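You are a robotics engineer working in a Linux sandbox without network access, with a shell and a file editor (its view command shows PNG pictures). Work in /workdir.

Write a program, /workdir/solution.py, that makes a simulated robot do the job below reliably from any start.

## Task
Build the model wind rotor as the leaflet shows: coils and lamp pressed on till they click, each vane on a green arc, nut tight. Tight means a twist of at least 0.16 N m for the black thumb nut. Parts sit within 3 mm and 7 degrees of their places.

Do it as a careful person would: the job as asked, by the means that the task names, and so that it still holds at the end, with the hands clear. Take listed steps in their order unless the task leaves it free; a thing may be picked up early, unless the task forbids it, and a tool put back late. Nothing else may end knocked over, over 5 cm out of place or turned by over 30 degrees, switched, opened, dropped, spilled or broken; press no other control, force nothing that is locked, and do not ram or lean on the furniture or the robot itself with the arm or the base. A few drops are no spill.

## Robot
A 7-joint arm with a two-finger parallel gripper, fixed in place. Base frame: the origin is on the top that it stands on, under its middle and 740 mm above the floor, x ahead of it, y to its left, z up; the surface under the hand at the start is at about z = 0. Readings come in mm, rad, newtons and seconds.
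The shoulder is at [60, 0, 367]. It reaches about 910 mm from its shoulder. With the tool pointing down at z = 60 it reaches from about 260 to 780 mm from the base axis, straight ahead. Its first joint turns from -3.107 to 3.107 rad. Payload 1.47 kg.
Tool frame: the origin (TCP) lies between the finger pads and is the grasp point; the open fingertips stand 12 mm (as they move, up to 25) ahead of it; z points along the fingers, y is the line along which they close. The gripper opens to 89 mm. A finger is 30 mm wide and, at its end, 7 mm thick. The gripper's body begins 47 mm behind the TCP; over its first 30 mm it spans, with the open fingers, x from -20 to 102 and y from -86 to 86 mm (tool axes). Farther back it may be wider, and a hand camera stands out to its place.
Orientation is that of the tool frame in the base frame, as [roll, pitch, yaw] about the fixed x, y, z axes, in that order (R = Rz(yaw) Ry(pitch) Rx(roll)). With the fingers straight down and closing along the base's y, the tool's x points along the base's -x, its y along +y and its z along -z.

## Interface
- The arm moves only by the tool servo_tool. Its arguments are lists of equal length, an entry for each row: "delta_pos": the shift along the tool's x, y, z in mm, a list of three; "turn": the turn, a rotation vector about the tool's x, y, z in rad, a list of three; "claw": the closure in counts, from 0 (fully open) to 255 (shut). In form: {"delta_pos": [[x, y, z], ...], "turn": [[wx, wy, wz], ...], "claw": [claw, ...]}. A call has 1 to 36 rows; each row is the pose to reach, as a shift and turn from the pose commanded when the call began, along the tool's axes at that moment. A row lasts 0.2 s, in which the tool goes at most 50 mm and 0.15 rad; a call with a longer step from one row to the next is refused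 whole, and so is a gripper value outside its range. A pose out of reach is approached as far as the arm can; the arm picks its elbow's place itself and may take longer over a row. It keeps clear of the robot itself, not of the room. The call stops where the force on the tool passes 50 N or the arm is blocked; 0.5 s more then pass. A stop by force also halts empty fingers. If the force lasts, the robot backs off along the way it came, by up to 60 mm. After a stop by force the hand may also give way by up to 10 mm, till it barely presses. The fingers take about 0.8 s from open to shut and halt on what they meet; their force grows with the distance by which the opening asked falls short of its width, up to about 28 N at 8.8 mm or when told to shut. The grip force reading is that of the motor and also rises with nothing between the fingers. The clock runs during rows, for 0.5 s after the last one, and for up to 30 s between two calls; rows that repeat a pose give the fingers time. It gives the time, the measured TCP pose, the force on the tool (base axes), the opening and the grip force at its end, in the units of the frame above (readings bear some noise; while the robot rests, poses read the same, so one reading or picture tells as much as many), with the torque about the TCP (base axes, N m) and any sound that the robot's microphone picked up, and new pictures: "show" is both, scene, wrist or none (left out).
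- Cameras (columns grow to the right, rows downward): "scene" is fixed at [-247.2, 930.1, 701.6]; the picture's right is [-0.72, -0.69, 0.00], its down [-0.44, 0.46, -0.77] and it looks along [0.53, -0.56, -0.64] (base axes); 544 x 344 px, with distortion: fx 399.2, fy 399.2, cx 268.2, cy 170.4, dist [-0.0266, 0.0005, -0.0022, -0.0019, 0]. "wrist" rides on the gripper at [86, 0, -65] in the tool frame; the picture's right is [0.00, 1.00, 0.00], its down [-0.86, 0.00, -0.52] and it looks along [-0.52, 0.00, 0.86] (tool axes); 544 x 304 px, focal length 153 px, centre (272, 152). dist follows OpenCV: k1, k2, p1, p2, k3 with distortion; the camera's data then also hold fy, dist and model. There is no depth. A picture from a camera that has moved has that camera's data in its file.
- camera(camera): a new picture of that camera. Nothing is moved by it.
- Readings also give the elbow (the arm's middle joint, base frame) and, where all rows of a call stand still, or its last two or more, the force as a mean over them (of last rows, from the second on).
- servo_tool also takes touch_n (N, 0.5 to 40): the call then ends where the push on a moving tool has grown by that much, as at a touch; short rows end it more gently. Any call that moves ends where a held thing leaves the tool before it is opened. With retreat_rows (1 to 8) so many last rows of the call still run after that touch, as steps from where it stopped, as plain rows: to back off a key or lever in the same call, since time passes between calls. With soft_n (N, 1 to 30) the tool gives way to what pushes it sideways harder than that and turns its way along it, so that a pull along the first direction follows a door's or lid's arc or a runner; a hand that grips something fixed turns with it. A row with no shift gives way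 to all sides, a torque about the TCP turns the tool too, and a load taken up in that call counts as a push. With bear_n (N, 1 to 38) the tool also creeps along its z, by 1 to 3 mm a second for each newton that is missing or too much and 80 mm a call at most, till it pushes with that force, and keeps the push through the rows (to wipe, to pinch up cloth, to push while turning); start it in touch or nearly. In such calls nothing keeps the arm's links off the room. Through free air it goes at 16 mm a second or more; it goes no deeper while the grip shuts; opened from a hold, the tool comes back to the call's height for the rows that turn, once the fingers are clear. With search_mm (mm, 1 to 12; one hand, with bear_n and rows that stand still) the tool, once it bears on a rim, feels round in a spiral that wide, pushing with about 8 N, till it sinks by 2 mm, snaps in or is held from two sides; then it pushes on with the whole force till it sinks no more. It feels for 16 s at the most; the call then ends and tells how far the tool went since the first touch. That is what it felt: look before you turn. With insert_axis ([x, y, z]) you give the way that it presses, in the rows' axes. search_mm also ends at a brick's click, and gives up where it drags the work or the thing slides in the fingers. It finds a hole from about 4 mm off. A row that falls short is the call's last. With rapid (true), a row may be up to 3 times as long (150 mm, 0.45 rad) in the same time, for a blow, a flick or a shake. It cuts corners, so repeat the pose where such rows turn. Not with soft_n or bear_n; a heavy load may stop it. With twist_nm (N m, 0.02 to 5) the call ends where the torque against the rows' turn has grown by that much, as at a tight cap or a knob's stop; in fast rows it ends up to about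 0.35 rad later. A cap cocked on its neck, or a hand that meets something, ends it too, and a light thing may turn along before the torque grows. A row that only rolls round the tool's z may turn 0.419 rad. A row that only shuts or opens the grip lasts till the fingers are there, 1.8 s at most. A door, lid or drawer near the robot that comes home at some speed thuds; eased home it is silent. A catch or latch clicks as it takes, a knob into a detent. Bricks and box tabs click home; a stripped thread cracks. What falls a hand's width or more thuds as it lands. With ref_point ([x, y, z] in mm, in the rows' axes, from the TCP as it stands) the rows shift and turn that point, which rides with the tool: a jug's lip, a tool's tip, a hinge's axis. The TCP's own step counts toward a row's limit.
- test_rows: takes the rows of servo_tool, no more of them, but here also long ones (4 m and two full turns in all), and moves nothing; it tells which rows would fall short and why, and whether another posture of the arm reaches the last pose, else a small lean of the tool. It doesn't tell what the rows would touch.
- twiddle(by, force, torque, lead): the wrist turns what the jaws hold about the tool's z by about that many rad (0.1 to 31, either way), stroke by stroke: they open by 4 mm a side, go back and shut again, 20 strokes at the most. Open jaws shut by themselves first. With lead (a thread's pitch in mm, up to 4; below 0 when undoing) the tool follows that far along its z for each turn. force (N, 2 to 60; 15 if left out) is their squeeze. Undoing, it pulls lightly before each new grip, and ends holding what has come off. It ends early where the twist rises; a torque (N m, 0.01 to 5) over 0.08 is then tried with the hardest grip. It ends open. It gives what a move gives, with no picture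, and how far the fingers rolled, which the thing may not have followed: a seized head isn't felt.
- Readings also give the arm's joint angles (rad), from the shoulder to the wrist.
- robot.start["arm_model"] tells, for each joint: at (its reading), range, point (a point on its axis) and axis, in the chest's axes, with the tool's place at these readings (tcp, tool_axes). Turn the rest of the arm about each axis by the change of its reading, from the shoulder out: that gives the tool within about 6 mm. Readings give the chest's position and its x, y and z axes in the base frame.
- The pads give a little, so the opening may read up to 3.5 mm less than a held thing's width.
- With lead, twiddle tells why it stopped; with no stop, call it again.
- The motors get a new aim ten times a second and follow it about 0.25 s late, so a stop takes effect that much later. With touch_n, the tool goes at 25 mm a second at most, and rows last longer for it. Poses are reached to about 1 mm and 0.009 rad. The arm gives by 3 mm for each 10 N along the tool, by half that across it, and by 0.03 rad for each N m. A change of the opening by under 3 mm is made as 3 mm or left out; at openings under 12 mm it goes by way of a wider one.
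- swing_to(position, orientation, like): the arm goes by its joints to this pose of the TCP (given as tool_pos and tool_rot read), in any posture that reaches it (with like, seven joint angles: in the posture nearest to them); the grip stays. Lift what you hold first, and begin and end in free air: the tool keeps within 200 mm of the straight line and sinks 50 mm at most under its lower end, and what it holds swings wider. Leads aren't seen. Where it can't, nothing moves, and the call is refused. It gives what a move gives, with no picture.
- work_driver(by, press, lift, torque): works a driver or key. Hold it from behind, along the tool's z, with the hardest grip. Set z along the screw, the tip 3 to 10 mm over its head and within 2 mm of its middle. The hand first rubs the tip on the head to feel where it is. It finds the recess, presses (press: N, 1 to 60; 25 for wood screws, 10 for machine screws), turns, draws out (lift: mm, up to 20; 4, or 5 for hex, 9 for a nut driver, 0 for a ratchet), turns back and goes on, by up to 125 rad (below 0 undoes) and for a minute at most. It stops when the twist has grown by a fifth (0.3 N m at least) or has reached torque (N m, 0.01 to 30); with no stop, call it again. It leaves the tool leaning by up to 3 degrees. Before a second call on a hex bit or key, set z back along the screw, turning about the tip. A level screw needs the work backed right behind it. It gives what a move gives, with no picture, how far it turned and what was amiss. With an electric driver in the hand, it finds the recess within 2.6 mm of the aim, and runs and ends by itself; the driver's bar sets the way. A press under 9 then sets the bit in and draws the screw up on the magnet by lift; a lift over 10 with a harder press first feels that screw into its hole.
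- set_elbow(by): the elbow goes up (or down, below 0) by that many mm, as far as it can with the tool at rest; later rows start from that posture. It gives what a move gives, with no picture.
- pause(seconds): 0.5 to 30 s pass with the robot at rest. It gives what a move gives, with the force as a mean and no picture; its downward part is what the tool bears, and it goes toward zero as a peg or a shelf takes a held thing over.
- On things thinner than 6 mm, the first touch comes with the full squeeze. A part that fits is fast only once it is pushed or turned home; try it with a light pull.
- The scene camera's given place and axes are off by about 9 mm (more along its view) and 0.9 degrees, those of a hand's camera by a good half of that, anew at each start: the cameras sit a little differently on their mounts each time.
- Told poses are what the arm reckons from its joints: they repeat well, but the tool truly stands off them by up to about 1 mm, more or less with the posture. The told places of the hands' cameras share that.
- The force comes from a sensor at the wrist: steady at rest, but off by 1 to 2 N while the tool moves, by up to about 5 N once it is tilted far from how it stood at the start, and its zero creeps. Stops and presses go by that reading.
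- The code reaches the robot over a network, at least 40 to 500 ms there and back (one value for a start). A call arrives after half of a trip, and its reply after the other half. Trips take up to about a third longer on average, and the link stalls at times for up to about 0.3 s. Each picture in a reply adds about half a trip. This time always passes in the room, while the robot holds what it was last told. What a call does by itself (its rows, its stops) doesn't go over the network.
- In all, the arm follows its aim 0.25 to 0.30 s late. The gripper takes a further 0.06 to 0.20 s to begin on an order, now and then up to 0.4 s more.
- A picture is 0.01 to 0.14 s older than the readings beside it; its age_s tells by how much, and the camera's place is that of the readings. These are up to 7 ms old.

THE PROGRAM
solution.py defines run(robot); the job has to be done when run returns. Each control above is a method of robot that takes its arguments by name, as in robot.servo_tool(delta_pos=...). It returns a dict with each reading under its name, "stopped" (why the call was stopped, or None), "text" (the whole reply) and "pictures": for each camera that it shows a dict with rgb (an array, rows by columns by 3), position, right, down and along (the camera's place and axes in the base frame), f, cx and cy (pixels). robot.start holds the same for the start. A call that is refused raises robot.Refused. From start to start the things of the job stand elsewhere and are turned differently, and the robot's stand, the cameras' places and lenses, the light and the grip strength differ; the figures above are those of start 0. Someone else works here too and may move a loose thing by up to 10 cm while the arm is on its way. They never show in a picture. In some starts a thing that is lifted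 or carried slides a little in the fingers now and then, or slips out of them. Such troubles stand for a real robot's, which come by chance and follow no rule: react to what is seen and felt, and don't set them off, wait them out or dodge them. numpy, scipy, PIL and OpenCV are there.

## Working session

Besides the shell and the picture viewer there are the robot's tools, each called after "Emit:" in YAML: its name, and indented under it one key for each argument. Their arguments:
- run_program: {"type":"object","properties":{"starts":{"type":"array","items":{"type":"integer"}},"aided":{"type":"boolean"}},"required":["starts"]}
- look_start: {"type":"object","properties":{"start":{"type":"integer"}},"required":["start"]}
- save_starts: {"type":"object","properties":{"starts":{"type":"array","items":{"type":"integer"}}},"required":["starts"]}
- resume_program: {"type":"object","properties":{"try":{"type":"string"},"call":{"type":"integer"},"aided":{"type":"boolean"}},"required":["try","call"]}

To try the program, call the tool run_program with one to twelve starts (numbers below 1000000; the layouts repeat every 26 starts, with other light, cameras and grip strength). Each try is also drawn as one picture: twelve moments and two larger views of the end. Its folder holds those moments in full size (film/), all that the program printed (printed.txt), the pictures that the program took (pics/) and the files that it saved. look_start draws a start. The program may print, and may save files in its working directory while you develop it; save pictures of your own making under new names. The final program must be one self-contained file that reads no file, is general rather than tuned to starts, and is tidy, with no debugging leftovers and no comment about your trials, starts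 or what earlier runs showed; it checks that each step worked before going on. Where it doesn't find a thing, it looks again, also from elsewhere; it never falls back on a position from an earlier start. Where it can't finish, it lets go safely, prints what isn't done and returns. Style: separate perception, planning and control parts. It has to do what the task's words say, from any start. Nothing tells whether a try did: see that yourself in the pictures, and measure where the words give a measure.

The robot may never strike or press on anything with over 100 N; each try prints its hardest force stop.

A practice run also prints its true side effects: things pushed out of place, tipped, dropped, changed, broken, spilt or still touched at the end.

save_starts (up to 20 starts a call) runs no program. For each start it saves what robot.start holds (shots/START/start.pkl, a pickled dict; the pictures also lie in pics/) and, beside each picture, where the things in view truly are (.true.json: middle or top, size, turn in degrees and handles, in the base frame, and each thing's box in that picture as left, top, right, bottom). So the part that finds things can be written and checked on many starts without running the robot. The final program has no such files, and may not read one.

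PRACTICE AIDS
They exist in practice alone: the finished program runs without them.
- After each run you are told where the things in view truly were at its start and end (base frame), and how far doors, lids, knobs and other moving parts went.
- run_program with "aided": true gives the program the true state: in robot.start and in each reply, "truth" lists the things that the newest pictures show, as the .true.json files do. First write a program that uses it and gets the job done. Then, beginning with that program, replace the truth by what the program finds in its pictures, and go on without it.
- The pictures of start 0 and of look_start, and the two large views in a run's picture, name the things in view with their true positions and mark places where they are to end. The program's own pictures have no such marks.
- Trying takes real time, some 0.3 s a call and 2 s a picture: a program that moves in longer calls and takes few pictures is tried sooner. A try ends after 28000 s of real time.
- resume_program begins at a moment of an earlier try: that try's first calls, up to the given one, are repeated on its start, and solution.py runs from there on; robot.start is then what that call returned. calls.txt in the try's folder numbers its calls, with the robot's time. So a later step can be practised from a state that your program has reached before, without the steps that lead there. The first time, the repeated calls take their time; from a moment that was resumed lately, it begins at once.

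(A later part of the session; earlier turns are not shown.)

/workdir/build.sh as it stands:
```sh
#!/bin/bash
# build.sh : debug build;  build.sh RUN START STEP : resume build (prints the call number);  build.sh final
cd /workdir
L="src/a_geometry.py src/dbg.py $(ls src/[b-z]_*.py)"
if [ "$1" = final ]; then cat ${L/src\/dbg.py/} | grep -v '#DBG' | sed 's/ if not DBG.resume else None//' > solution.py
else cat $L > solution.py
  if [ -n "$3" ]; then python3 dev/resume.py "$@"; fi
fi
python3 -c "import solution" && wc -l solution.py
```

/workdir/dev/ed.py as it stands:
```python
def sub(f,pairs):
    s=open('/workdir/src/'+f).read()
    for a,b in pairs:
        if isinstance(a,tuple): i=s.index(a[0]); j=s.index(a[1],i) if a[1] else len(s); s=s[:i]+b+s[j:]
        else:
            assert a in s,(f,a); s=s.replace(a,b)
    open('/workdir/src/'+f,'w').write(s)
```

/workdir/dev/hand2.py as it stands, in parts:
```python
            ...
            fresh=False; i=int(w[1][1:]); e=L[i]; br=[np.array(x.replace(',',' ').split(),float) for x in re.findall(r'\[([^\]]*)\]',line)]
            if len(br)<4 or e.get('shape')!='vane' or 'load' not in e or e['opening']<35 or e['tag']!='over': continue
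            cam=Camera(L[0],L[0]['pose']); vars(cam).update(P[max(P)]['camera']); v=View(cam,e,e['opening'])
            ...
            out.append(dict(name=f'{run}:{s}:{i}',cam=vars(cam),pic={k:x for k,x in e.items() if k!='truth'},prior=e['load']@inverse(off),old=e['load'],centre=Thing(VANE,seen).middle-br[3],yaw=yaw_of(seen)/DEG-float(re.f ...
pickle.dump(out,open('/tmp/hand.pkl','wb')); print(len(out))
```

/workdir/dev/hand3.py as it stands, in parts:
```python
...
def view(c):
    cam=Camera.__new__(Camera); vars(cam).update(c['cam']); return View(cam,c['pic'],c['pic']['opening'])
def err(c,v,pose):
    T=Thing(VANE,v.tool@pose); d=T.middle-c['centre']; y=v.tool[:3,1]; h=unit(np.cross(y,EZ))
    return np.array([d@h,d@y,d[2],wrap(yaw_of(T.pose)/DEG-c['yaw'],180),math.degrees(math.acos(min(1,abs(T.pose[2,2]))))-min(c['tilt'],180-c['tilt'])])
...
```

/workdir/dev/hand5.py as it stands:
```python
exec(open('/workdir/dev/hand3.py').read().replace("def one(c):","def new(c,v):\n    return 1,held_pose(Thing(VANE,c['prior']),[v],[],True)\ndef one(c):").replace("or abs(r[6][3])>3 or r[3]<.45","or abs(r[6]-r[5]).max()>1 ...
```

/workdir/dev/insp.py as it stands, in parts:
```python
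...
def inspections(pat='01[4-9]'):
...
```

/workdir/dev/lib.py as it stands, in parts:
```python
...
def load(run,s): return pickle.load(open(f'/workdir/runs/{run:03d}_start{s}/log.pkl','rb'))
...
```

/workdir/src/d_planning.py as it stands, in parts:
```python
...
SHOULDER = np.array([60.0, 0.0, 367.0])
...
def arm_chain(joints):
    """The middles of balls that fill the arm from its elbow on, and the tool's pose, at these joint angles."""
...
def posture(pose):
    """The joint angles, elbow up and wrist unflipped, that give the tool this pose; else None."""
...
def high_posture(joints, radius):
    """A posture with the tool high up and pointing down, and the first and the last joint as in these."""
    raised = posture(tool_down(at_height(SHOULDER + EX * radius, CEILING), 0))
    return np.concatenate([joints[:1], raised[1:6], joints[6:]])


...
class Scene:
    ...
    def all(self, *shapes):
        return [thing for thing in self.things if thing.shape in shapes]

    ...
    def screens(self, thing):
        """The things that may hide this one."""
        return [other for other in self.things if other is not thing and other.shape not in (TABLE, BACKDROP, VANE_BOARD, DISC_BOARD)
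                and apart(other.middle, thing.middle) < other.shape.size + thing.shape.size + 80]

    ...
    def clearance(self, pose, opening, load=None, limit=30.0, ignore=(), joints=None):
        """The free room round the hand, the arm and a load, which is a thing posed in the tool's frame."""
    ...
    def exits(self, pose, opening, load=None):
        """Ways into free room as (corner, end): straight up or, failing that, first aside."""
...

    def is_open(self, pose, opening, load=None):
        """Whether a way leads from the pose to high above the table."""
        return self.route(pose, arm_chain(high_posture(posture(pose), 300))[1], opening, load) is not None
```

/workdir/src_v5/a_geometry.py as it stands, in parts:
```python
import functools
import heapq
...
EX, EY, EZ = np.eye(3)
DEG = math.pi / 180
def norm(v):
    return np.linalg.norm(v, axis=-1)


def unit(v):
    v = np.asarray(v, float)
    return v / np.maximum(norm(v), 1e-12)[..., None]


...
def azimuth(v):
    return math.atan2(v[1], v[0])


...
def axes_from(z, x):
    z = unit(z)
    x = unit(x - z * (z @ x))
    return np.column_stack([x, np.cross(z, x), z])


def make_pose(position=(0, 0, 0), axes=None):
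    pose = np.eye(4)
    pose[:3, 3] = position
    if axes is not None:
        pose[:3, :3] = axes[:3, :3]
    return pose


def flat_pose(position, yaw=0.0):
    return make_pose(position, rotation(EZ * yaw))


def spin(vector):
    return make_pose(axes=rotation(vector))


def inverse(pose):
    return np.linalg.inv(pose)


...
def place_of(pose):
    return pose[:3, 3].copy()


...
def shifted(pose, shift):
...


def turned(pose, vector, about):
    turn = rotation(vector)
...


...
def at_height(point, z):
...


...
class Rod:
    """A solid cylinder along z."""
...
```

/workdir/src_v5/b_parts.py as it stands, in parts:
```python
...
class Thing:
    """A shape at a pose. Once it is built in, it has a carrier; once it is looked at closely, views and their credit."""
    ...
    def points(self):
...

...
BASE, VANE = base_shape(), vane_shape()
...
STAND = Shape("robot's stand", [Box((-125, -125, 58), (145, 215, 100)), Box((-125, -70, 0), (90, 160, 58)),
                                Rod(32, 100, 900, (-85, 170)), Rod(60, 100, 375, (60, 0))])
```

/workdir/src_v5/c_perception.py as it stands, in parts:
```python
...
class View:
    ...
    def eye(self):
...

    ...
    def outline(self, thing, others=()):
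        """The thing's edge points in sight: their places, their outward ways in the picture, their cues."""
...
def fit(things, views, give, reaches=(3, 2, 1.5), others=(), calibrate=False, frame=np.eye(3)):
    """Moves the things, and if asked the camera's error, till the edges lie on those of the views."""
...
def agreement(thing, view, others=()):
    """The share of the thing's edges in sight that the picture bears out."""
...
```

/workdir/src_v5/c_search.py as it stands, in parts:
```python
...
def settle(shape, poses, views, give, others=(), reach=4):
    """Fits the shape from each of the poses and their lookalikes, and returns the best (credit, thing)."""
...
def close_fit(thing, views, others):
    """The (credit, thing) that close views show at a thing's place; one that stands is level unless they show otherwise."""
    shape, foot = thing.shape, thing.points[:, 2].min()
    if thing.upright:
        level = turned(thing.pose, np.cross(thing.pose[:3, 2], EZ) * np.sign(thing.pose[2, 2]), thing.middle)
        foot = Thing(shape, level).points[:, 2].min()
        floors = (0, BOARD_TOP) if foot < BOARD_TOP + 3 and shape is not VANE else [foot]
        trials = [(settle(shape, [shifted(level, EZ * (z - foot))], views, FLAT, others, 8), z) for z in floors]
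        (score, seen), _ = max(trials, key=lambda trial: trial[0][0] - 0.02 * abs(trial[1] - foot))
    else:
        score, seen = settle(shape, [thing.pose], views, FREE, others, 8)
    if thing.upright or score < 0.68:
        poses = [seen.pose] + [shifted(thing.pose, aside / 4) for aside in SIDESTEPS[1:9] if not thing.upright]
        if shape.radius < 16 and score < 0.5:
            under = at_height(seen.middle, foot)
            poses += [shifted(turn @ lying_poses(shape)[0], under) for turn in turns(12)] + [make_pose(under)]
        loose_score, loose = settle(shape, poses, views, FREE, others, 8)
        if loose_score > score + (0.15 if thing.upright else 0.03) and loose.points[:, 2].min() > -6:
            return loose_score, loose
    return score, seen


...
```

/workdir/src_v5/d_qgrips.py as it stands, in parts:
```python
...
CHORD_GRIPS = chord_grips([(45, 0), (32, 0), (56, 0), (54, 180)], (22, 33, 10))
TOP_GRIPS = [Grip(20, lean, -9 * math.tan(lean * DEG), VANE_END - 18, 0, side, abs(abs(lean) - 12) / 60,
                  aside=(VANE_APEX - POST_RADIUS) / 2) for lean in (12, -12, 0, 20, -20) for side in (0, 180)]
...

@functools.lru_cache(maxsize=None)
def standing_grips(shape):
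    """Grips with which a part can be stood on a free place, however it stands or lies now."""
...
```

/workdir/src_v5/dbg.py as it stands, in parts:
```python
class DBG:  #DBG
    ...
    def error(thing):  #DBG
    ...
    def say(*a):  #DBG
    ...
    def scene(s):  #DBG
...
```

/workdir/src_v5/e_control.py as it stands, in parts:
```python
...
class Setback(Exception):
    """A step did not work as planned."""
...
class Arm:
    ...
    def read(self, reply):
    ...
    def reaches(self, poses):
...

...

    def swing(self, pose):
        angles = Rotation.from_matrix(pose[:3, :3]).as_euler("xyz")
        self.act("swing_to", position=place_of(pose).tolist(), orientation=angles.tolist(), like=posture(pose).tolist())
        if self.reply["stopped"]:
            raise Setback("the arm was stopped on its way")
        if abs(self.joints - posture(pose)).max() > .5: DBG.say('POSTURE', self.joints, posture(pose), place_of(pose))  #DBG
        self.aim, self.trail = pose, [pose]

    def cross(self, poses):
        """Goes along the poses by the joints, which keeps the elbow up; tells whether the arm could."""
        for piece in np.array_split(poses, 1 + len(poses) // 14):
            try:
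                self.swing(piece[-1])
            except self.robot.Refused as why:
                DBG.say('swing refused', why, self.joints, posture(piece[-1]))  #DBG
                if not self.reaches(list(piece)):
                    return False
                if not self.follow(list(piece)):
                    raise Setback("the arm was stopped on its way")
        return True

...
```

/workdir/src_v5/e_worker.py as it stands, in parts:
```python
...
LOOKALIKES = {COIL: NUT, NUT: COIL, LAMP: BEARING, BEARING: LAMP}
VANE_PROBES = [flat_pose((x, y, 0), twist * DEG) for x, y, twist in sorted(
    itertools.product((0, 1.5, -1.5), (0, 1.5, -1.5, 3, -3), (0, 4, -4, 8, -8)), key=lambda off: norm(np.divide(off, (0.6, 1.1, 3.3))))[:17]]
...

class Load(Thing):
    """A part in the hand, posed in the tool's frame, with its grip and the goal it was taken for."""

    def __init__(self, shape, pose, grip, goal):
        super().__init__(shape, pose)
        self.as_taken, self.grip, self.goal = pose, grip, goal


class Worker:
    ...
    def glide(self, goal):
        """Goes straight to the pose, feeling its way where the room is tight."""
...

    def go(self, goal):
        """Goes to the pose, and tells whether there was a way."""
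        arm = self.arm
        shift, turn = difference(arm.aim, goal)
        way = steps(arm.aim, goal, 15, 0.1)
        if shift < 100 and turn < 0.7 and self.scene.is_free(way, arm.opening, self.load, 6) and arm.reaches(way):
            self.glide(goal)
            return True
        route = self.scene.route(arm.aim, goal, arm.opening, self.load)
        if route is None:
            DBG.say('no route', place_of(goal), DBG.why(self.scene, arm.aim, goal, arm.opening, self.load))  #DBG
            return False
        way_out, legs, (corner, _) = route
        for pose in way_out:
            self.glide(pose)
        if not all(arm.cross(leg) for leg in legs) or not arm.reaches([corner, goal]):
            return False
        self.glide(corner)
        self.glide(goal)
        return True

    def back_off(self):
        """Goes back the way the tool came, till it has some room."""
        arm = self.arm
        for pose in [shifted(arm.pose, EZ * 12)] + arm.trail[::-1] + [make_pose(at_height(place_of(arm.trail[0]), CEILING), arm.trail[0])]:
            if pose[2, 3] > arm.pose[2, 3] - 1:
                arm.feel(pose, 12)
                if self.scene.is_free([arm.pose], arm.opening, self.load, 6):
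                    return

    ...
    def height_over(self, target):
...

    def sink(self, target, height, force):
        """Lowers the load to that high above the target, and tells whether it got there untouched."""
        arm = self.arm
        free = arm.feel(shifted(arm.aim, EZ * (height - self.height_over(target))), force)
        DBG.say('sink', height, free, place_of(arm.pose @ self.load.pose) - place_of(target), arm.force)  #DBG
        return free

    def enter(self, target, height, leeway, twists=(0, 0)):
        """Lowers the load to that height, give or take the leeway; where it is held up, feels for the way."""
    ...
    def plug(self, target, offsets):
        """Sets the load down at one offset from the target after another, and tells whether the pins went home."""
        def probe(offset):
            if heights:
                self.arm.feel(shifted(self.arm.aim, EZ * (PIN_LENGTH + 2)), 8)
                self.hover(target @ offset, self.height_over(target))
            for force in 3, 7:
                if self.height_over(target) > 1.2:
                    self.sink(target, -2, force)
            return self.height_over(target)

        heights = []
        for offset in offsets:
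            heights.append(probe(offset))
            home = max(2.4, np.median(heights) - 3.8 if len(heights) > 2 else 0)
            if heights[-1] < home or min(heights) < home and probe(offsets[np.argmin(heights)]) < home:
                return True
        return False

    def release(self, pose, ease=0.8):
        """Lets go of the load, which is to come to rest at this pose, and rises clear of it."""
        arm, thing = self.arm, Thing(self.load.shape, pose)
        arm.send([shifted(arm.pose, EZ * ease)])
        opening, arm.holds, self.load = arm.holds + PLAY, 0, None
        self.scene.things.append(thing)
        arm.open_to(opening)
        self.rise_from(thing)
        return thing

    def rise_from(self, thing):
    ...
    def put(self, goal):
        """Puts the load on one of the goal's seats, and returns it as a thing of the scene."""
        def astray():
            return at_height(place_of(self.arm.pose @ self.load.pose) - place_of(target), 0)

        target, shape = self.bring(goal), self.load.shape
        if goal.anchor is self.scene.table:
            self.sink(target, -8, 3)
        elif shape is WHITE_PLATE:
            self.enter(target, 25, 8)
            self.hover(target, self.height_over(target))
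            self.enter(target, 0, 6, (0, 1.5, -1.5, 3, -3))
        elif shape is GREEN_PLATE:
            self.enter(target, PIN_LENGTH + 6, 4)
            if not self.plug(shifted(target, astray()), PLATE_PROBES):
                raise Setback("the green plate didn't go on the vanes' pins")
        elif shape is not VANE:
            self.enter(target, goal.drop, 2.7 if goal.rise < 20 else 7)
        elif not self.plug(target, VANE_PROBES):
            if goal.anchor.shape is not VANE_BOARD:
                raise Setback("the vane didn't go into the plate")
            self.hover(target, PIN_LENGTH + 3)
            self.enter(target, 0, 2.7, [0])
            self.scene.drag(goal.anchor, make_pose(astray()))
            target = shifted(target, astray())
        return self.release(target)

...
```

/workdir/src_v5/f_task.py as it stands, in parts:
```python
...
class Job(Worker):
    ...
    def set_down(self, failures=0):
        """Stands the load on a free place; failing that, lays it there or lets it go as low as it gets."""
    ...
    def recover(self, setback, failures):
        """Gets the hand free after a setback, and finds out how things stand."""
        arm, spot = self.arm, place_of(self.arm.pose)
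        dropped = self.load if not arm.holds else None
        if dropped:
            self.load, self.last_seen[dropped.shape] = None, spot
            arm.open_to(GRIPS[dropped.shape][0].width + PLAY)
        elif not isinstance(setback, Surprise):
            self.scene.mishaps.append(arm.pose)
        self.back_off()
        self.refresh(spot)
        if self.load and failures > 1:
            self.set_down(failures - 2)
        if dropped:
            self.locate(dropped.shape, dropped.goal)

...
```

```bash
cd /workdir && cat > /tmp/e6.py <<'E'
exec(open('/workdir/dev/ed.py').read())
sub('b_parts.py',[("Rod(60, 100, 375, (60, 0))","Rod(88, 100, 330, (60, 0)), Rod(60, 330, 375, (60, 0))")])
sub('d_planning.py',[('''    def is_open(self''','''    def way_back(self, joints, opening, load=None):
        """Free postures that lead from an unusual posture to a usual one high up; none if there is no such way."""
        outward = azimuth(place_of(arm_chain(joints)[1]) - SHOULDER) * np.eye(7)[0]
        ways = [np.linspace(joints, high_posture(outward, radius), 17)[1:] for radius in (380, 460, 300)]
        return next((way for way in ways if all(self.clearance(arm_chain(angles)[1], opening, load, joints=angles) > 10 for angles in way)), [])

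    def is_open(self''')])
sub('e_control.py',[('''    def swing(self, pose):
''','''    def swing(self, pose, joints):
'''),("like=posture(pose).tolist())","like=joints.tolist())"),
("if abs(self.joints - posture(pose)).max() > .5: DBG.say('POSTURE', self.joints, posture(pose), place_of(pose))","if abs(self.joints - joints).max() > .5: DBG.say('POSTURE', self.joints, joints, place_of(pose))"),
("self.swing(piece[-1])","self.swing(piece[-1], posture(piece[-1]))")])
sub('e_worker.py',[('''        for pose in way_out:
            self.glide(pose)
''','''        for pose in way_out:
            self.glide(pose)
        if may_unwind and self.unwind():
            return self.go(goal, False)
'''),("def go(self, goal):","def go(self, goal, may_unwind=True):"),
('''    def back_off(self):''','''    def unwind(self):
        """Brings the elbow up again if the arm has swung it aside, and tells whether it had."""
        arm = self.arm
        usual = posture(arm.aim)
        if usual is None or abs(arm.joints - usual)[2:5].max() < 1.2:
            return False
        for way_out in self.scene.exits(arm.aim, arm.opening, self.load)[:3]:
            if arm.reaches(list(way_out)):
                self.glide(way_out[1])
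        DBG.say('UNWIND', arm.joints, usual, len(self.scene.way_back(arm.joints, arm.opening, self.load)))  #DBG
        for joints in self.scene.way_back(arm.joints, arm.opening, self.load)[1::2]:
            with contextlib.suppress(arm.robot.Refused):
                arm.swing(arm_chain(joints)[1], joints)
                DBG.say('unwound', arm.joints)  #DBG
        return True

    def back_off(self):''')])
sub('a_geometry.py',[("import functools","import contextlib\nimport functools")])
E
python3 /tmp/e6.py; ./build.sh; sed -i "s/e\['opening'\]<35/(e['opening']<35)!=(len(sys.argv)>1)/; s#open('/tmp/hand.pkl','wb')#open('/tmp/hand%s.pkl'%''.join(sys.argv[1:]),'wb')#" dev/hand2.py; export OMP_NUM_THREADS=1; timeout 500 python3 dev/hand2.py top; timeout 100 python3 dev/sh.py 300 25:91:128 25:91:131 25:91:134 25:91:138
```

```text
2463 solution.py
140
```

View /workdir/v/a.png

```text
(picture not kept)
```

```bash
cd /workdir && cat > dev/hand6.py <<'E'
exec(open('/workdir/dev/hand3.py').read().split('def new')[0].replace('hand.pkl','handtop.pkl'))
import collections
def one(c):
    v=view(c); run,s,i=c['name'].split(':'); P=points(int(run),s); sc=DBG.scene(P.get(c['pic']['step'],P[max(P)]))
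    T=Thing(VANE,v.tool@c['prior']); others=[t for t in sc.screens(T) if t.carrier or t.shape is BASE]
    def trial(side,tip,slide):
        pose=turned(turned(c['prior']@flat_pose(EZ*slide,0),EY*tip*DEG,EZ*18),EX*side*DEG,EZ*18); seen=Thing(VANE,v.tool@pose)
        fit([seen],[v],[3,3,4,.08,.08,.03],(4,3,2,1.5),others,frame=axes_from(seen.pose[:3,2],v.tool[:3,1]))
        return agreement(seen,v,others)-.02*np.count_nonzero([side,tip,slide]),inverse(v.tool)@seen.pose
    sco,p=max((trial(a,*b) for a in (0,5,-5) for b in ((0,0),(6,0),(-6,0),(0,7),(0,-7))),key=lambda x:x[0])
    return c['name'],round(math.degrees(math.asin(v.tool[2,0]))/4)*4,c['score'],int(100*sco),len(v.outline(T,others)[0]),err(c,v,c['prior']),err(c,v,c['old']),err(c,v,p)
from multiprocessing import Pool
with Pool(2) as p: R=p.map(one,C)
for lean in sorted({r[1] for r in R}):
    G=[r for r in R if r[1]==lean]; print('lean',lean,len(G),np.median([r[2] for r in G]))
    for k in 5,7:
        a=np.array([r[k] for r in G]); m=np.median(a,0); print('  med',m,'p68',np.percentile(abs(a-m),68,0),'p92',np.percentile(abs(a-m),92,0))
for r in R:
    if r[2]<33 or abs(r[5][:3]).max()>2.3: print(*r[:5],np.round(r[5],1),np.round(r[7],1))
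E
export OMP_NUM_THREADS=1; time timeout 550 python3 dev/hand6.py
```

```text
lean -20 8 62.0
  med [ 0.01 -0.56  1.05  0.1  -0.34] p68 [1.12 0.48 0.5  0.6  0.56] p92 [1.6  0.74 0.74 3.13 2.3 ]
  med [1.36 0.05 0.68 2.   0.42] p68 [0.87 0.61 0.9  1.8  0.42] p92 [1.14 0.85 1.48 5.25 0.64]
lean -12 96 66.0
  med [ 0.04 -0.16  0.8   0.05 -0.65] p68 [0.65 0.66 0.5  0.45 0.83] p92 [1.31 1.13 0.8  0.79 1.  ]
  med [ 0.75 -0.09  0.21  0.44  0.33] p68 [1.29 0.47 0.98 0.91 0.73] p92 [2.67 0.94 1.54 1.9  4.89]
lean 0 1 77.0
  med [-0.66 -0.47  0.5  -0.3   0.19] p68 [0. 0. 0. 0. 0.] p92 [0. 0. 0. 0. 0.]
  med [ 0.75 -0.23 -0.32  0.63  0.52] p68 [0. 0. 0. 0. 0.] p92 [0. 0. 0. 0. 0.]
lean 12 35 58.0
  med [ 0.09  0.19  0.7   0.29 -0.68] p68 [0.53 0.51 0.42 0.41 0.79] p92 [1.04 0.82 1.31 0.78 0.91]
  med [ 0.88  0.17 -0.29  0.15  3.16] p68 [2.65 0.44 1.25 0.6  2.69] p92 [3.61 0.93 3.6  1.02 3.39]
20:15:179 12 24.0 43 36 [ 0.5  0.9  1.1  0.3 -0.9] [3.6 0.6 0.6 0.1 5.7]
20:21:135 12 15.0 33 43 [ 15.6   0.2 -21.8   0.5 -41.7] [ 11.7   1.3 -20.6   0.2 -34.2]
20:21:216 -12 32.0 71 37 [ 3.1 -0.5  2.6  3.5 -0.8] [1.  1.1 1.7 2.3 1.1]
22:54:98 -12 9.0 54 15 [0.1 0.4 0.3 0.3 0.1] [ 3.2 -0.3 -1.3  0.3  6.7]
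22:56:107 12 32.0 54 39 [ 0.   0.8  0.9  0.3 -0.6] [ 0.5  0.5  0.4 -0.1 -0.1]
22:58:242 12 56.0 63 63 [-0.3  0.3  2.8  0.1  0.2] [ 0.9  0.6  2.7 -0.4  0.8]
23:78:171 -12 32.0 41 44 [ 0.6  0.9  1.2 -0.1 -0.8] [ 0.8  0.3  1.7 -0.  -0.3]
23:78:235 -20 22.0 35 21 [-1.9 -1.   1.  -6.  -4.8] [ 1.5 -0.7  0.8 -6.   1. ]
23:82:93 12 30.0 44 36 [-0.1  0.1  0.9  0.5  0.2] [-3.9 -1.2 -1.2  0.3  4.9]
25:89:106 -12 61.0 61 29 [ 1.  -0.5  2.4 -0.6  0.4] [ 1.  -0.6  1.9 -0.6  0.4]
25:91:91 -12 25.0 45 30 [ 0.4  1.2 -0.4 -0.7 -0.7] [ 0.5  0.2 -0.2 -0.7 -0.4]
25:91:128 -12 22.0 65 29 [-2.4  0.8  7.6 -0.6 -1.7] [-2.2 -0.1  0.9 -0.6 -0.7]
25:91:138 12 15.0 47 36 [ 0.5  1.   0.7  0.6 -1. ] [3.9 0.7 0.9 0.6 4.6]
real	0m21.816s
user	0m41.386s
sys	0m0.211s
```

```bash
cd /workdir && cat dev/insp.py; cat > /tmp/e7.py <<'E'
exec(open('/workdir/dev/ed.py').read())
sub('e_worker.py',[(('VANE_PROBES = [','class Load'),'\n\n'),
("elif not self.plug(target, VANE_PROBES):","elif not self.plug(target, TOP_PROBES if self.load.grip in TOP_GRIPS else CHORD_PROBES):")])
sub('d_qgrips.py',[('''@functools.lru_cache(maxsize=None)
def standing_grips''','''def vane_probes(spread, count):
    """Offsets at which to try a vane's pins, the likeliest first, given how far it may be off along, across and in degrees."""
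    grid = itertools.product(np.arange(-4.5, 5, 1.5), np.arange(-3, 4, 1.5), range(-8, 9, 4))
    return [flat_pose((x, y, 0), twist * DEG) for x, y, twist in sorted(grid, key=lambda off: norm(np.divide(off, spread)))[:count]]


CHORD_PROBES, TOP_PROBES = vane_probes((0.6, 1.1, 3.3), 17), vane_probes((1.3, 0.8, 1.5), 13)
PLATE_PROBES = [spin(EZ * twist * DEG) for twist in (0, 1.2, -1.2, 2.4, -2.4, 3.6, -3.6)]


@functools.lru_cache(maxsize=None)
def standing_grips''')])
sub('c_search.py',[('''        if shape.radius < 16 and score < 0.5:
''','''        if score < 0.6:
            poses += [shifted(seen.pose, unit(seen.middle - view.eye) * depth) for view in views for depth in (-16, -8, 8, 16)]
        if shape.radius < 16 and score < 0.5:
''')])
E
cat > dev/insp2.py <<'E'
# close_fit again on recorded inspections that were poor
exec(open('/workdir/dev/insp.py').read().split('if __name__')[0])
from multiprocessing import Pool
def one(pat):
    for name,views,thing,e,score,sc in inspections(pat):
        if score<.6:
            s,seen=close_fit(Thing(thing.shape,thing.pose),views,[]); DBG.truth=views[-1].truth
            if norm(seen.middle-thing.middle)>1.5: print(name,thing.shape.name,'%.2f e%.1f -> %.2f'%(score,e,s),DBG.error(seen))
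with Pool(2) as p: p.map(one,sys.argv[1:],1)
E
python3 /tmp/e7.py; export OMP_NUM_THREADS=1; time timeout 550 python3 dev/insp2.py 025 023 022 021
```

```text
# all close inspections of the runs: (name, views, thing as fitted, error to truth or None, score, scene)
exec(open('/workdir/dev/lib.py').read()); import re,collections
def inspections(pat='01[4-9]'):
    for d in sorted(glob.glob(f'/workdir/runs/{pat}_start*')):
        run,s=int(d.split('/')[-1][:3]),int(d.split('start')[1].split('_')[0])
        try: cam,V=getviews(run,s); L=load(run,s); P=points(run,s)
        except Exception as e: continue
        if (run,s)==(17,13): continue
        vars(cam).update(P[max(P)]['camera'])
        for line in open(d+'/say.txt'):
            w=line.split()
            if len(w)>2 and w[2]=='inspect':
                i=int(w[1][1:]); e=re.findall(r'ERR\[([^\]]*)\]',line); e=norm(np.array(e[0].split(),float)) if e else -1
                if 'thing' in L[i]: yield f'{run}:{s}:{i}',[v for v in V[i-1:i+1] if v.tag=='inspect'],Thing(NM[L[i]['shape']],L[i]['thing']),e,float(re.findall(r' (0\.\d+) \[',line)[0]),DBG.scene(P[min(L[i]['step'],max(P))])
25:103:21 lamp 0.58 e17.6 -> 0.16 ERR[1.9 2.9 6.8] tilt 98
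25:103:27 lamp 0.41 e14.3 -> 0.56 ERR[ 0.6 -1.   1.7] tilt 97
25:87:53 coil 0.49 e9.2 -> 0.52 ERR[-1.5 -0.5 -5.4] tilt 121
25:87:58 coil 0.50 e17.7 -> 0.51 ERR[10.5  5.1 -3.6] tilt 90
25:90:124 vane 0.15 e60.8 -> 0.19 ERR[ 37.6 -19.2  37.3] yaw 29.0 tilt 90
25:91:99 vane 0.10 e82.2 -> 0.13 ERR[65.3  2.5 41.3] yaw 60.0 tilt 90
22:48:21 lamp 0.51 e4.7 -> 0.46 ERR[-1.1 -0.1 -2.7] tilt 94
22:52:126 vane 0.04 e38.1 -> 0.23 ERR[ 24. -25.  -0.] yaw 9.8 tilt 180
22:52:130 vane 0.49 e10.6 -> 0.76 ERR[ 0.5 -0.3 -0.1] yaw 0.3 tilt 90
22:52:136 vane 0.35 e9.2 -> 0.64 ERR[0.3 0.9 0.6] yaw 0.5 tilt 90
22:52:142 vane 0.47 e11.5 -> 0.80 ERR[-0.  -0.3  0. ] yaw 0.2 tilt 90
22:52:162 vane 0.50 e11.2 -> 0.80 ERR[ 0.4 -0.4 -0.1] yaw 0.4 tilt 90
22:52:168 vane 0.50 e7.6 -> 0.80 ERR[-0.3 -0.6 -0.9] yaw 0.3 tilt 90
22:52:170 vane 0.00 e86.2 -> 0.00 ERR[-56.7 -64.9  -2.2] yaw -2.2 tilt 90
22:52:202 vane 0.19 e32.6 -> 0.23 ERR[-26.3 -16.9   0. ] yaw -14.5 tilt 180
22:52:207 vane 0.00 e124.1 -> 0.00 ERR[ 68.1 -73.  -77. ] yaw -73.4 tilt 180
22:52:209 vane 0.01 e161.6 -> 0.12 ERR[ -19.  -151.6  -74.2] yaw -9.9 tilt 180
22:52:211 vane 0.11 e235.5 -> 0.16 ERR[  -9.7 -222.3  -77.4] yaw 85.3 tilt 180
22:52:220 vane 0.00 e94.5 -> 0.00 ERR[-33.1  88.2   6.2] yaw -33.0 tilt 90
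22:52:227 vane 0.00 e126.8 -> 0.00 ERR[  21.2 -123.6  -14.3] yaw -29.9 tilt 90
22:52:229 vane 0.00 e55.1 -> 0.00 ERR[-28.7 -43.6  13.6] yaw 10.5 tilt 90
22:54:228 vane 0.14 e26.1 -> 0.35 ERR[ 2.2 10.2 11.1] yaw -1.2 tilt 90
22:54:240 vane 0.00 e136.4 -> 0.00 ERR[ -37.4  -87.3 -102.8] yaw -10.3 tilt 180
22:54:244 vane 0.50 e17.7 -> 0.70 ERR[-1.1  0.6  1.5] yaw 0.6 tilt 92
22:54:246 vane 0.00 e172.7 -> 0.00 ERR[-94.1 112.9 -88.4] yaw 78.0 tilt 180
22:56:81 vane 0.00 e78.0 -> 0.00 ERR[76.6  5.6  4.1] yaw 11.0 tilt 90
22:58:212 vane 0.52 e0.8 -> 0.51 ERR[-0.5 -0.3 -1. ] yaw 0.2 tilt 97
22:77:31 lamp 0.27 e456.4 -> 0.37 ERR[-256.6  378.9    3.1] tilt 98
22:77:33 bearing 0.40 e305.7 -> 0.45 ERR[-85.6 291.3  -7.4] tilt 0
22:77:35 bearing 0.42 e270.2 -> 0.43 ERR[-156.8  221.6    6.9] tilt 0
22:77:45 bearing 0.44 e269.4 -> 0.44 ERR[-156.   221.3    5.4] tilt 0
22:77:65 bearing 0.42 e269.3 -> 0.41 ERR[-156.1  221.4    5.8] tilt 0
22:77:85 bearing 0.43 e269.3 -> 0.43 ERR[-155.9  220.7    4.5] tilt 0
23:103:21 lamp 0.58 e17.8 -> 0.11 ERR[-5.9  8.4 -1.9] tilt 98
23:103:27 lamp 0.49 e3.5 -> 0.61 ERR[ 0.6 -0.9  0.6] tilt 97
23:103:111 vane 0.13 e78.2 -> 0.20 ERR[59.  10.2 41.3] yaw 46.4 tilt 90
23:74:136 vane 0.11 e78.8 -> 0.12 ERR[61.9 -1.7 41.3] yaw -1.5 tilt 90
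23:78:19 spacer tube 0.00 e584.6 -> 0.32 ERR[164.4 553.3 -13.1] tilt 0
23:78:189 vane 0.00 e51.5 -> 0.00 ERR[ 27.2 -28.3 -12.6] yaw -48.7 tilt 90
23:78:208 vane 0.00 e139.9 -> 0.00 ERR[-102.   -33.8  -92. ] yaw 85.0 tilt 180
23:78:215 vane 0.11 e192.5 -> 0.14 ERR[   9.  -190.5  -38.3] yaw -50.3 tilt 180
23:78:217 vane 0.09 e241.4 -> 0.11 ERR[ -23.3 -240.1    2.8] yaw -77.9 tilt 74
23:84:94 vane 0.05 e67.6 -> 0.07 ERR[-44.9 -20.2  41.3] yaw 60.6 tilt 90
21:22:117 vane 0.54 e5.7 -> 0.68 ERR[-0.2  1.4  0.6] yaw 0.2 tilt 90
21:22:122 vane 0.52 e3.1 -> 0.62 ERR[0.3 0.7 1. ] yaw 0.2 tilt 90
21:22:126 vane 0.53 e5.5 -> 0.74 ERR[0.5 1.2 0.7] yaw 0.3 tilt 90
21:22:156 vane 0.54 e7.8 -> 0.69 ERR[0.3 1.2 0.6] yaw -0.0 tilt 90
21:51:81 lamp 0.18 e421.2 -> 0.35 ERR[-106.8  412.7  -21.1] tilt 94
21:60:131 collar 0.22 e7.4 -> 0.47 ERR[-0.3  0.4 -0.1] tilt 0
21:66:28 lamp 0.00 e-1.0 -> 0.00 
21:66:51 lamp 0.00 e-1.0 -> 0.33 
real	3m15.571s
user	4m8.432s
sys	0m4.143s
```

```bash
cd /workdir && sed -i 's/^        if score < 0.6:$/        if 0.25 < score < 0.6:/' src/c_search.py; export OMP_NUM_THREADS=1; timeout 500 python3 dev/plugs.py 25 H 2 35 | cut -c1-170; echo; for a in "25 90 122" "25 91 97" "23 74 134" "23 103 109"; do set -- $a; grep " #$3 " runs/0$1_start$2/say.txt | grep -E "sink|refit|load" | sed 's/sink -2 //; s/#[0-9]* //' | (head -4; echo ...; ) ; grep " #$3 sink" runs/0$1_start$2/say.txt | tail -4 | sed 's/sink -2 //; s/#[0-9]* //'; echo; done
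```

```text
...........25 85 111 H  44 47 [ 0. -0.9 0.3] [-4. -0. -0.] ERR[ 0.1 -0.4 -0.8] yaw 0.8 tilt 1 n 29 [-3.1  0.4 -1.6]  
...25 87 149 H  60 60   ERR[-1.1 0.4 0.9] yaw -2.8 tilt 179 n 5 [ 0.3  0.5 -0.1]  
......25 89 122 H  65 65   ERR[0.3 0.3 0.5] yaw -3.3 tilt 179 n 5 [ 0.3 -0.4 -0.9]  
25 89 132 H  62 62   ERR[ 2.1 -1.7 1.6] yaw -0.1 tilt 1 n 27 [ 2.6 -2.3 -0.6]  
...25 90 122 H  30 30   ERR[-0.6 4. -1.1] yaw 30.6 tilt 179 n 35 [-0.4  0.1  2.5]  
..25 91 87 H  73 73   ERR[-1.9 -1. -0.6] yaw -2.8 tilt 180 n 5 [ 0.3  0.3 -1. ]  
25 91 97 H  48 59 [ 0. -1.6 0.3] [-4. -0. -0.] ERR[ 0.2 0.2 -0.8] yaw -0.1 tilt 0 n 5 [-0.1  0.2 -1.5]  
..25 91 134 H  4 4   ERR[3.8 1.3 6.1] yaw -0.9 tilt 175 n 28 [3.4 0.7 5.4]  

1337.7 load [30, 30, 0, 0] [-0.6 -2.1 -1.4] [-8.9 -0.7 21.3] ERR[-0.6 4. -1.1] yaw 30.6 tilt 179
1337.7 refit holes 0.8 0.83 [-0.3 0.2 -0. ] -0.03 
1342.1 False [-0.6 -0.4 5.1] [-0.7 -1.8 -1.9]
1343.4 False [ 0.3 -0.2 3.7] [-0.1 -2. -1.1]
...
1435.5 False [ 0. -1.8 4.1] [-1.3 -1.8 -1.2]
1441.5 False [ 0.4 -0.2 2.6] [-1.4 -1.1 -1.3]
1442.7 False [ 0.4 -0.2 2.6] [-1.2 -1. -1.3]
1447.3 sink -1.5 False [-0.4 0.1 2.5] [-1.1 -1.7 -1.3]

1019.4 load [48, 59, 0, 0] [ 0. -1.6 0.3] [-4. -0. -0.] ERR[ 0.2 0.2 -0.8] yaw -0.1 tilt 0
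1019.4 refit holes 0.69 0.8 [ 0.3 0.6 -0. ] 0.01 
1023.0 False [-0.1 -0.4 4.9] [-0.8 0.5 1.1]
1024.2 False [0.9 0. 4.6] [-0.4 -0.2 1.3]
...
1024.2 False [0.9 0. 4.6] [-0.4 -0.2 1.3]
1028.2 False [0.1 0.3 4.1] [-0.8 0.3 0.2]
1029.5 False [1.3 0.4 3.6] [-0.6 0.2 0.8]
1033.0 False [-0.1 0.2 -1.5] [-0.8 0. 1.1]

1374.8 load [61, 61, 0, 0] [ 0. -0. -0.] [ 0. 0. -0.] ERR[0.4 0.6 1.3] yaw 2.6 tilt 1
1374.8 refit holes 0.63 0.67 [ 0.2 -0.2 -0. ] 0.01 
1379.7 False [0.4 0.3 5.8] [0.1 0.4 1.1]
1380.9 False [0.6 0.4 5.5] [-0.1 0.4 0.7]
...
1408.7 False [2. 0.7 5. ] [0.1 0.6 0.8]
1409.8 False [1.7 0.8 4.3] [0.2 0.5 0.7]
1414.3 False [1.7 1. 4.1] [0. 0.4 0.1]
1415.8 False [1.9 1. 1.3] [0.3 0.3 0.7]

1250.2 load [60, 60, 0, 0] [0. 0. 0.] [ 0. -0. 0.] ERR[-0.5 -0.8 0.9] yaw -3.1 tilt 1
1250.2 refit holes 0.73 0.79 [0.2 0.5 0. ] -0.02 
1254.5 False [ 1.9 -0.8 5.8] [ 1.7 -1.1 5.6]
1255.7 False [ 1.9 -0.3 6.1] [0.9 0.4 2. ]
...
1328.1 False [4. 0.1 5.2] [ 2.4 -0.9 6.2]
1329.2 False [3.9 0.4 5. ] [0.7 0.2 0.9]
1334.7 False [-4.6 0.4 3.4] [ 0.4 0.5 -0.2]
1336.0 False [-3.7 0.1 0.8] [-0.5 0.7 0.9]
```

```bash
cd /workdir && cat > /tmp/t3.py <<'E'
exec(open('/workdir/dev/hand3.py').read().split('def new')[0])
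def one(c):
    v=view(c); e=err(c,v,c['old'])
    if abs(e[:3]).max()>2.2 or abs(e[3])>3: return None
    return [v.tool[2,0]>0]+[settle(VANE,[v.tool@turned(shifted(c['old'],v.tool[2,:3]*-s),EY*t*DEG,EZ*18)],[v],[2,2,.3,.002,.002,.02],reach=3)[0] for t,s in ((0,0),(8,3),(-8,3),(15,3),(-15,3),(0,5))]
from multiprocessing import Pool
with Pool(2) as p: R=np.array([r for r in p.map(one,C) if r])
for up in 0,1: print(np.percentile(R[R[:,0]==up,1:],[0,5,50,95],0))
E
export OMP_NUM_THREADS=1; timeout 300 python3 /tmp/t3.py
```

```text
[[0.42 0.18 0.29 0.14 0.18 0.22]
 [0.49 0.2  0.35 0.15 0.21 0.27]
 [0.67 0.27 0.49 0.19 0.33 0.38]
 [0.77 0.34 0.65 0.28 0.48 0.45]]
[[0.22 0.04 0.07 0.04 0.06 0.07]
 [0.31 0.06 0.13 0.06 0.08 0.11]
 [0.6  0.18 0.21 0.09 0.13 0.53]
 [0.75 0.26 0.28 0.15 0.16 0.72]]
```

```bash
cd /workdir && cat > /tmp/e8.py <<'E'
exec(open('/workdir/dev/ed.py').read())
sub('e_worker.py',[(('''        elif shape is not VANE:
''','''        return self.release(target)'''),'''        elif shape is VANE:
            self.plant(target)
        else:
            self.enter(target, goal.drop, 2.7 if goal.rise < 20 else 7)
'''),
('''        def astray():
            return at_height(place_of(self.arm.pose @ self.load.pose) - place_of(target), 0)

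''',''),
("if not self.plug(shifted(target, astray()), PLATE_PROBES):","on_shaft = make_pose(at_height(place_of(self.arm.pose @ self.load.pose), target[2, 3]), target)\n            if not self.plug(on_shaft, PLATE_PROBES):"),
("one offset from the target after another, and tells whether the pins went home.","one offset after another; returns how many it took till the pins went home, else 0."),
("self.sink(target, -2, force)","self.sink(target, -2, force, 8)"),
("def sink(self, target, height, force):","def sink(self, target, height, force, speed=25):"),
("(height - self.height_over(target))), force)","(height - self.height_over(target))), force, speed)"),
('''probe(offsets[np.argmin(heights)]) < home:
                return True
        return False
''','''probe(offsets[np.argmin(heights)]) < home:
                return len(heights)
        return 0

    def plant(self, target):
        """Sets a vane's pins into their holes; held by its posts, it may tip on the way, which only a look tells."""
        from_top = self.load.grip in TOP_GRIPS
        probes = self.plug(target, TOP_PROBES if from_top else CHORD_PROBES)
        if not probes:
            raise Setback("the vane's pins didn't find their holes")
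        DBG.tag = 'seated'  #DBG
        if probes > 1 and not from_top and settle(VANE, [target], [self.view()], [2, 2, 0.3, 0.002, 0.002, 0.02], reach=3)[0] < 0.4:
            raise Setback("the vane doesn't stand in its holder")
''')])
sub('f_task.py',[("self.set_down(failures - 2)","self.set_down(failures - 2 + (self.load.grip in CHORD_GRIPS))")])
E
python3 /tmp/e8.py; ./build.sh; export OMP_NUM_THREADS=1; T=270 timeout 570 python3 dev/mock.py 12 11 1 5
```

```text
2475 solution.py
11 cpu 43 sim 1063 calls 586 pics 134 noroute 0 The rotor is built. | 
12 cpu 47 sim 1021 calls 563 pics 130 noroute 2 The rotor is built. | 
1 cpu 38 sim 1090 calls 610 pics 138 noroute 0 The rotor is built. | 
5 cpu 106 sim 1132 calls 625 pics 138 noroute 0 The rotor is built. | 
```

```bash
cd /workdir && ./build.sh && rm -rf src_v6 && cp -r src src_v6
```

```text
2475 solution.py
```

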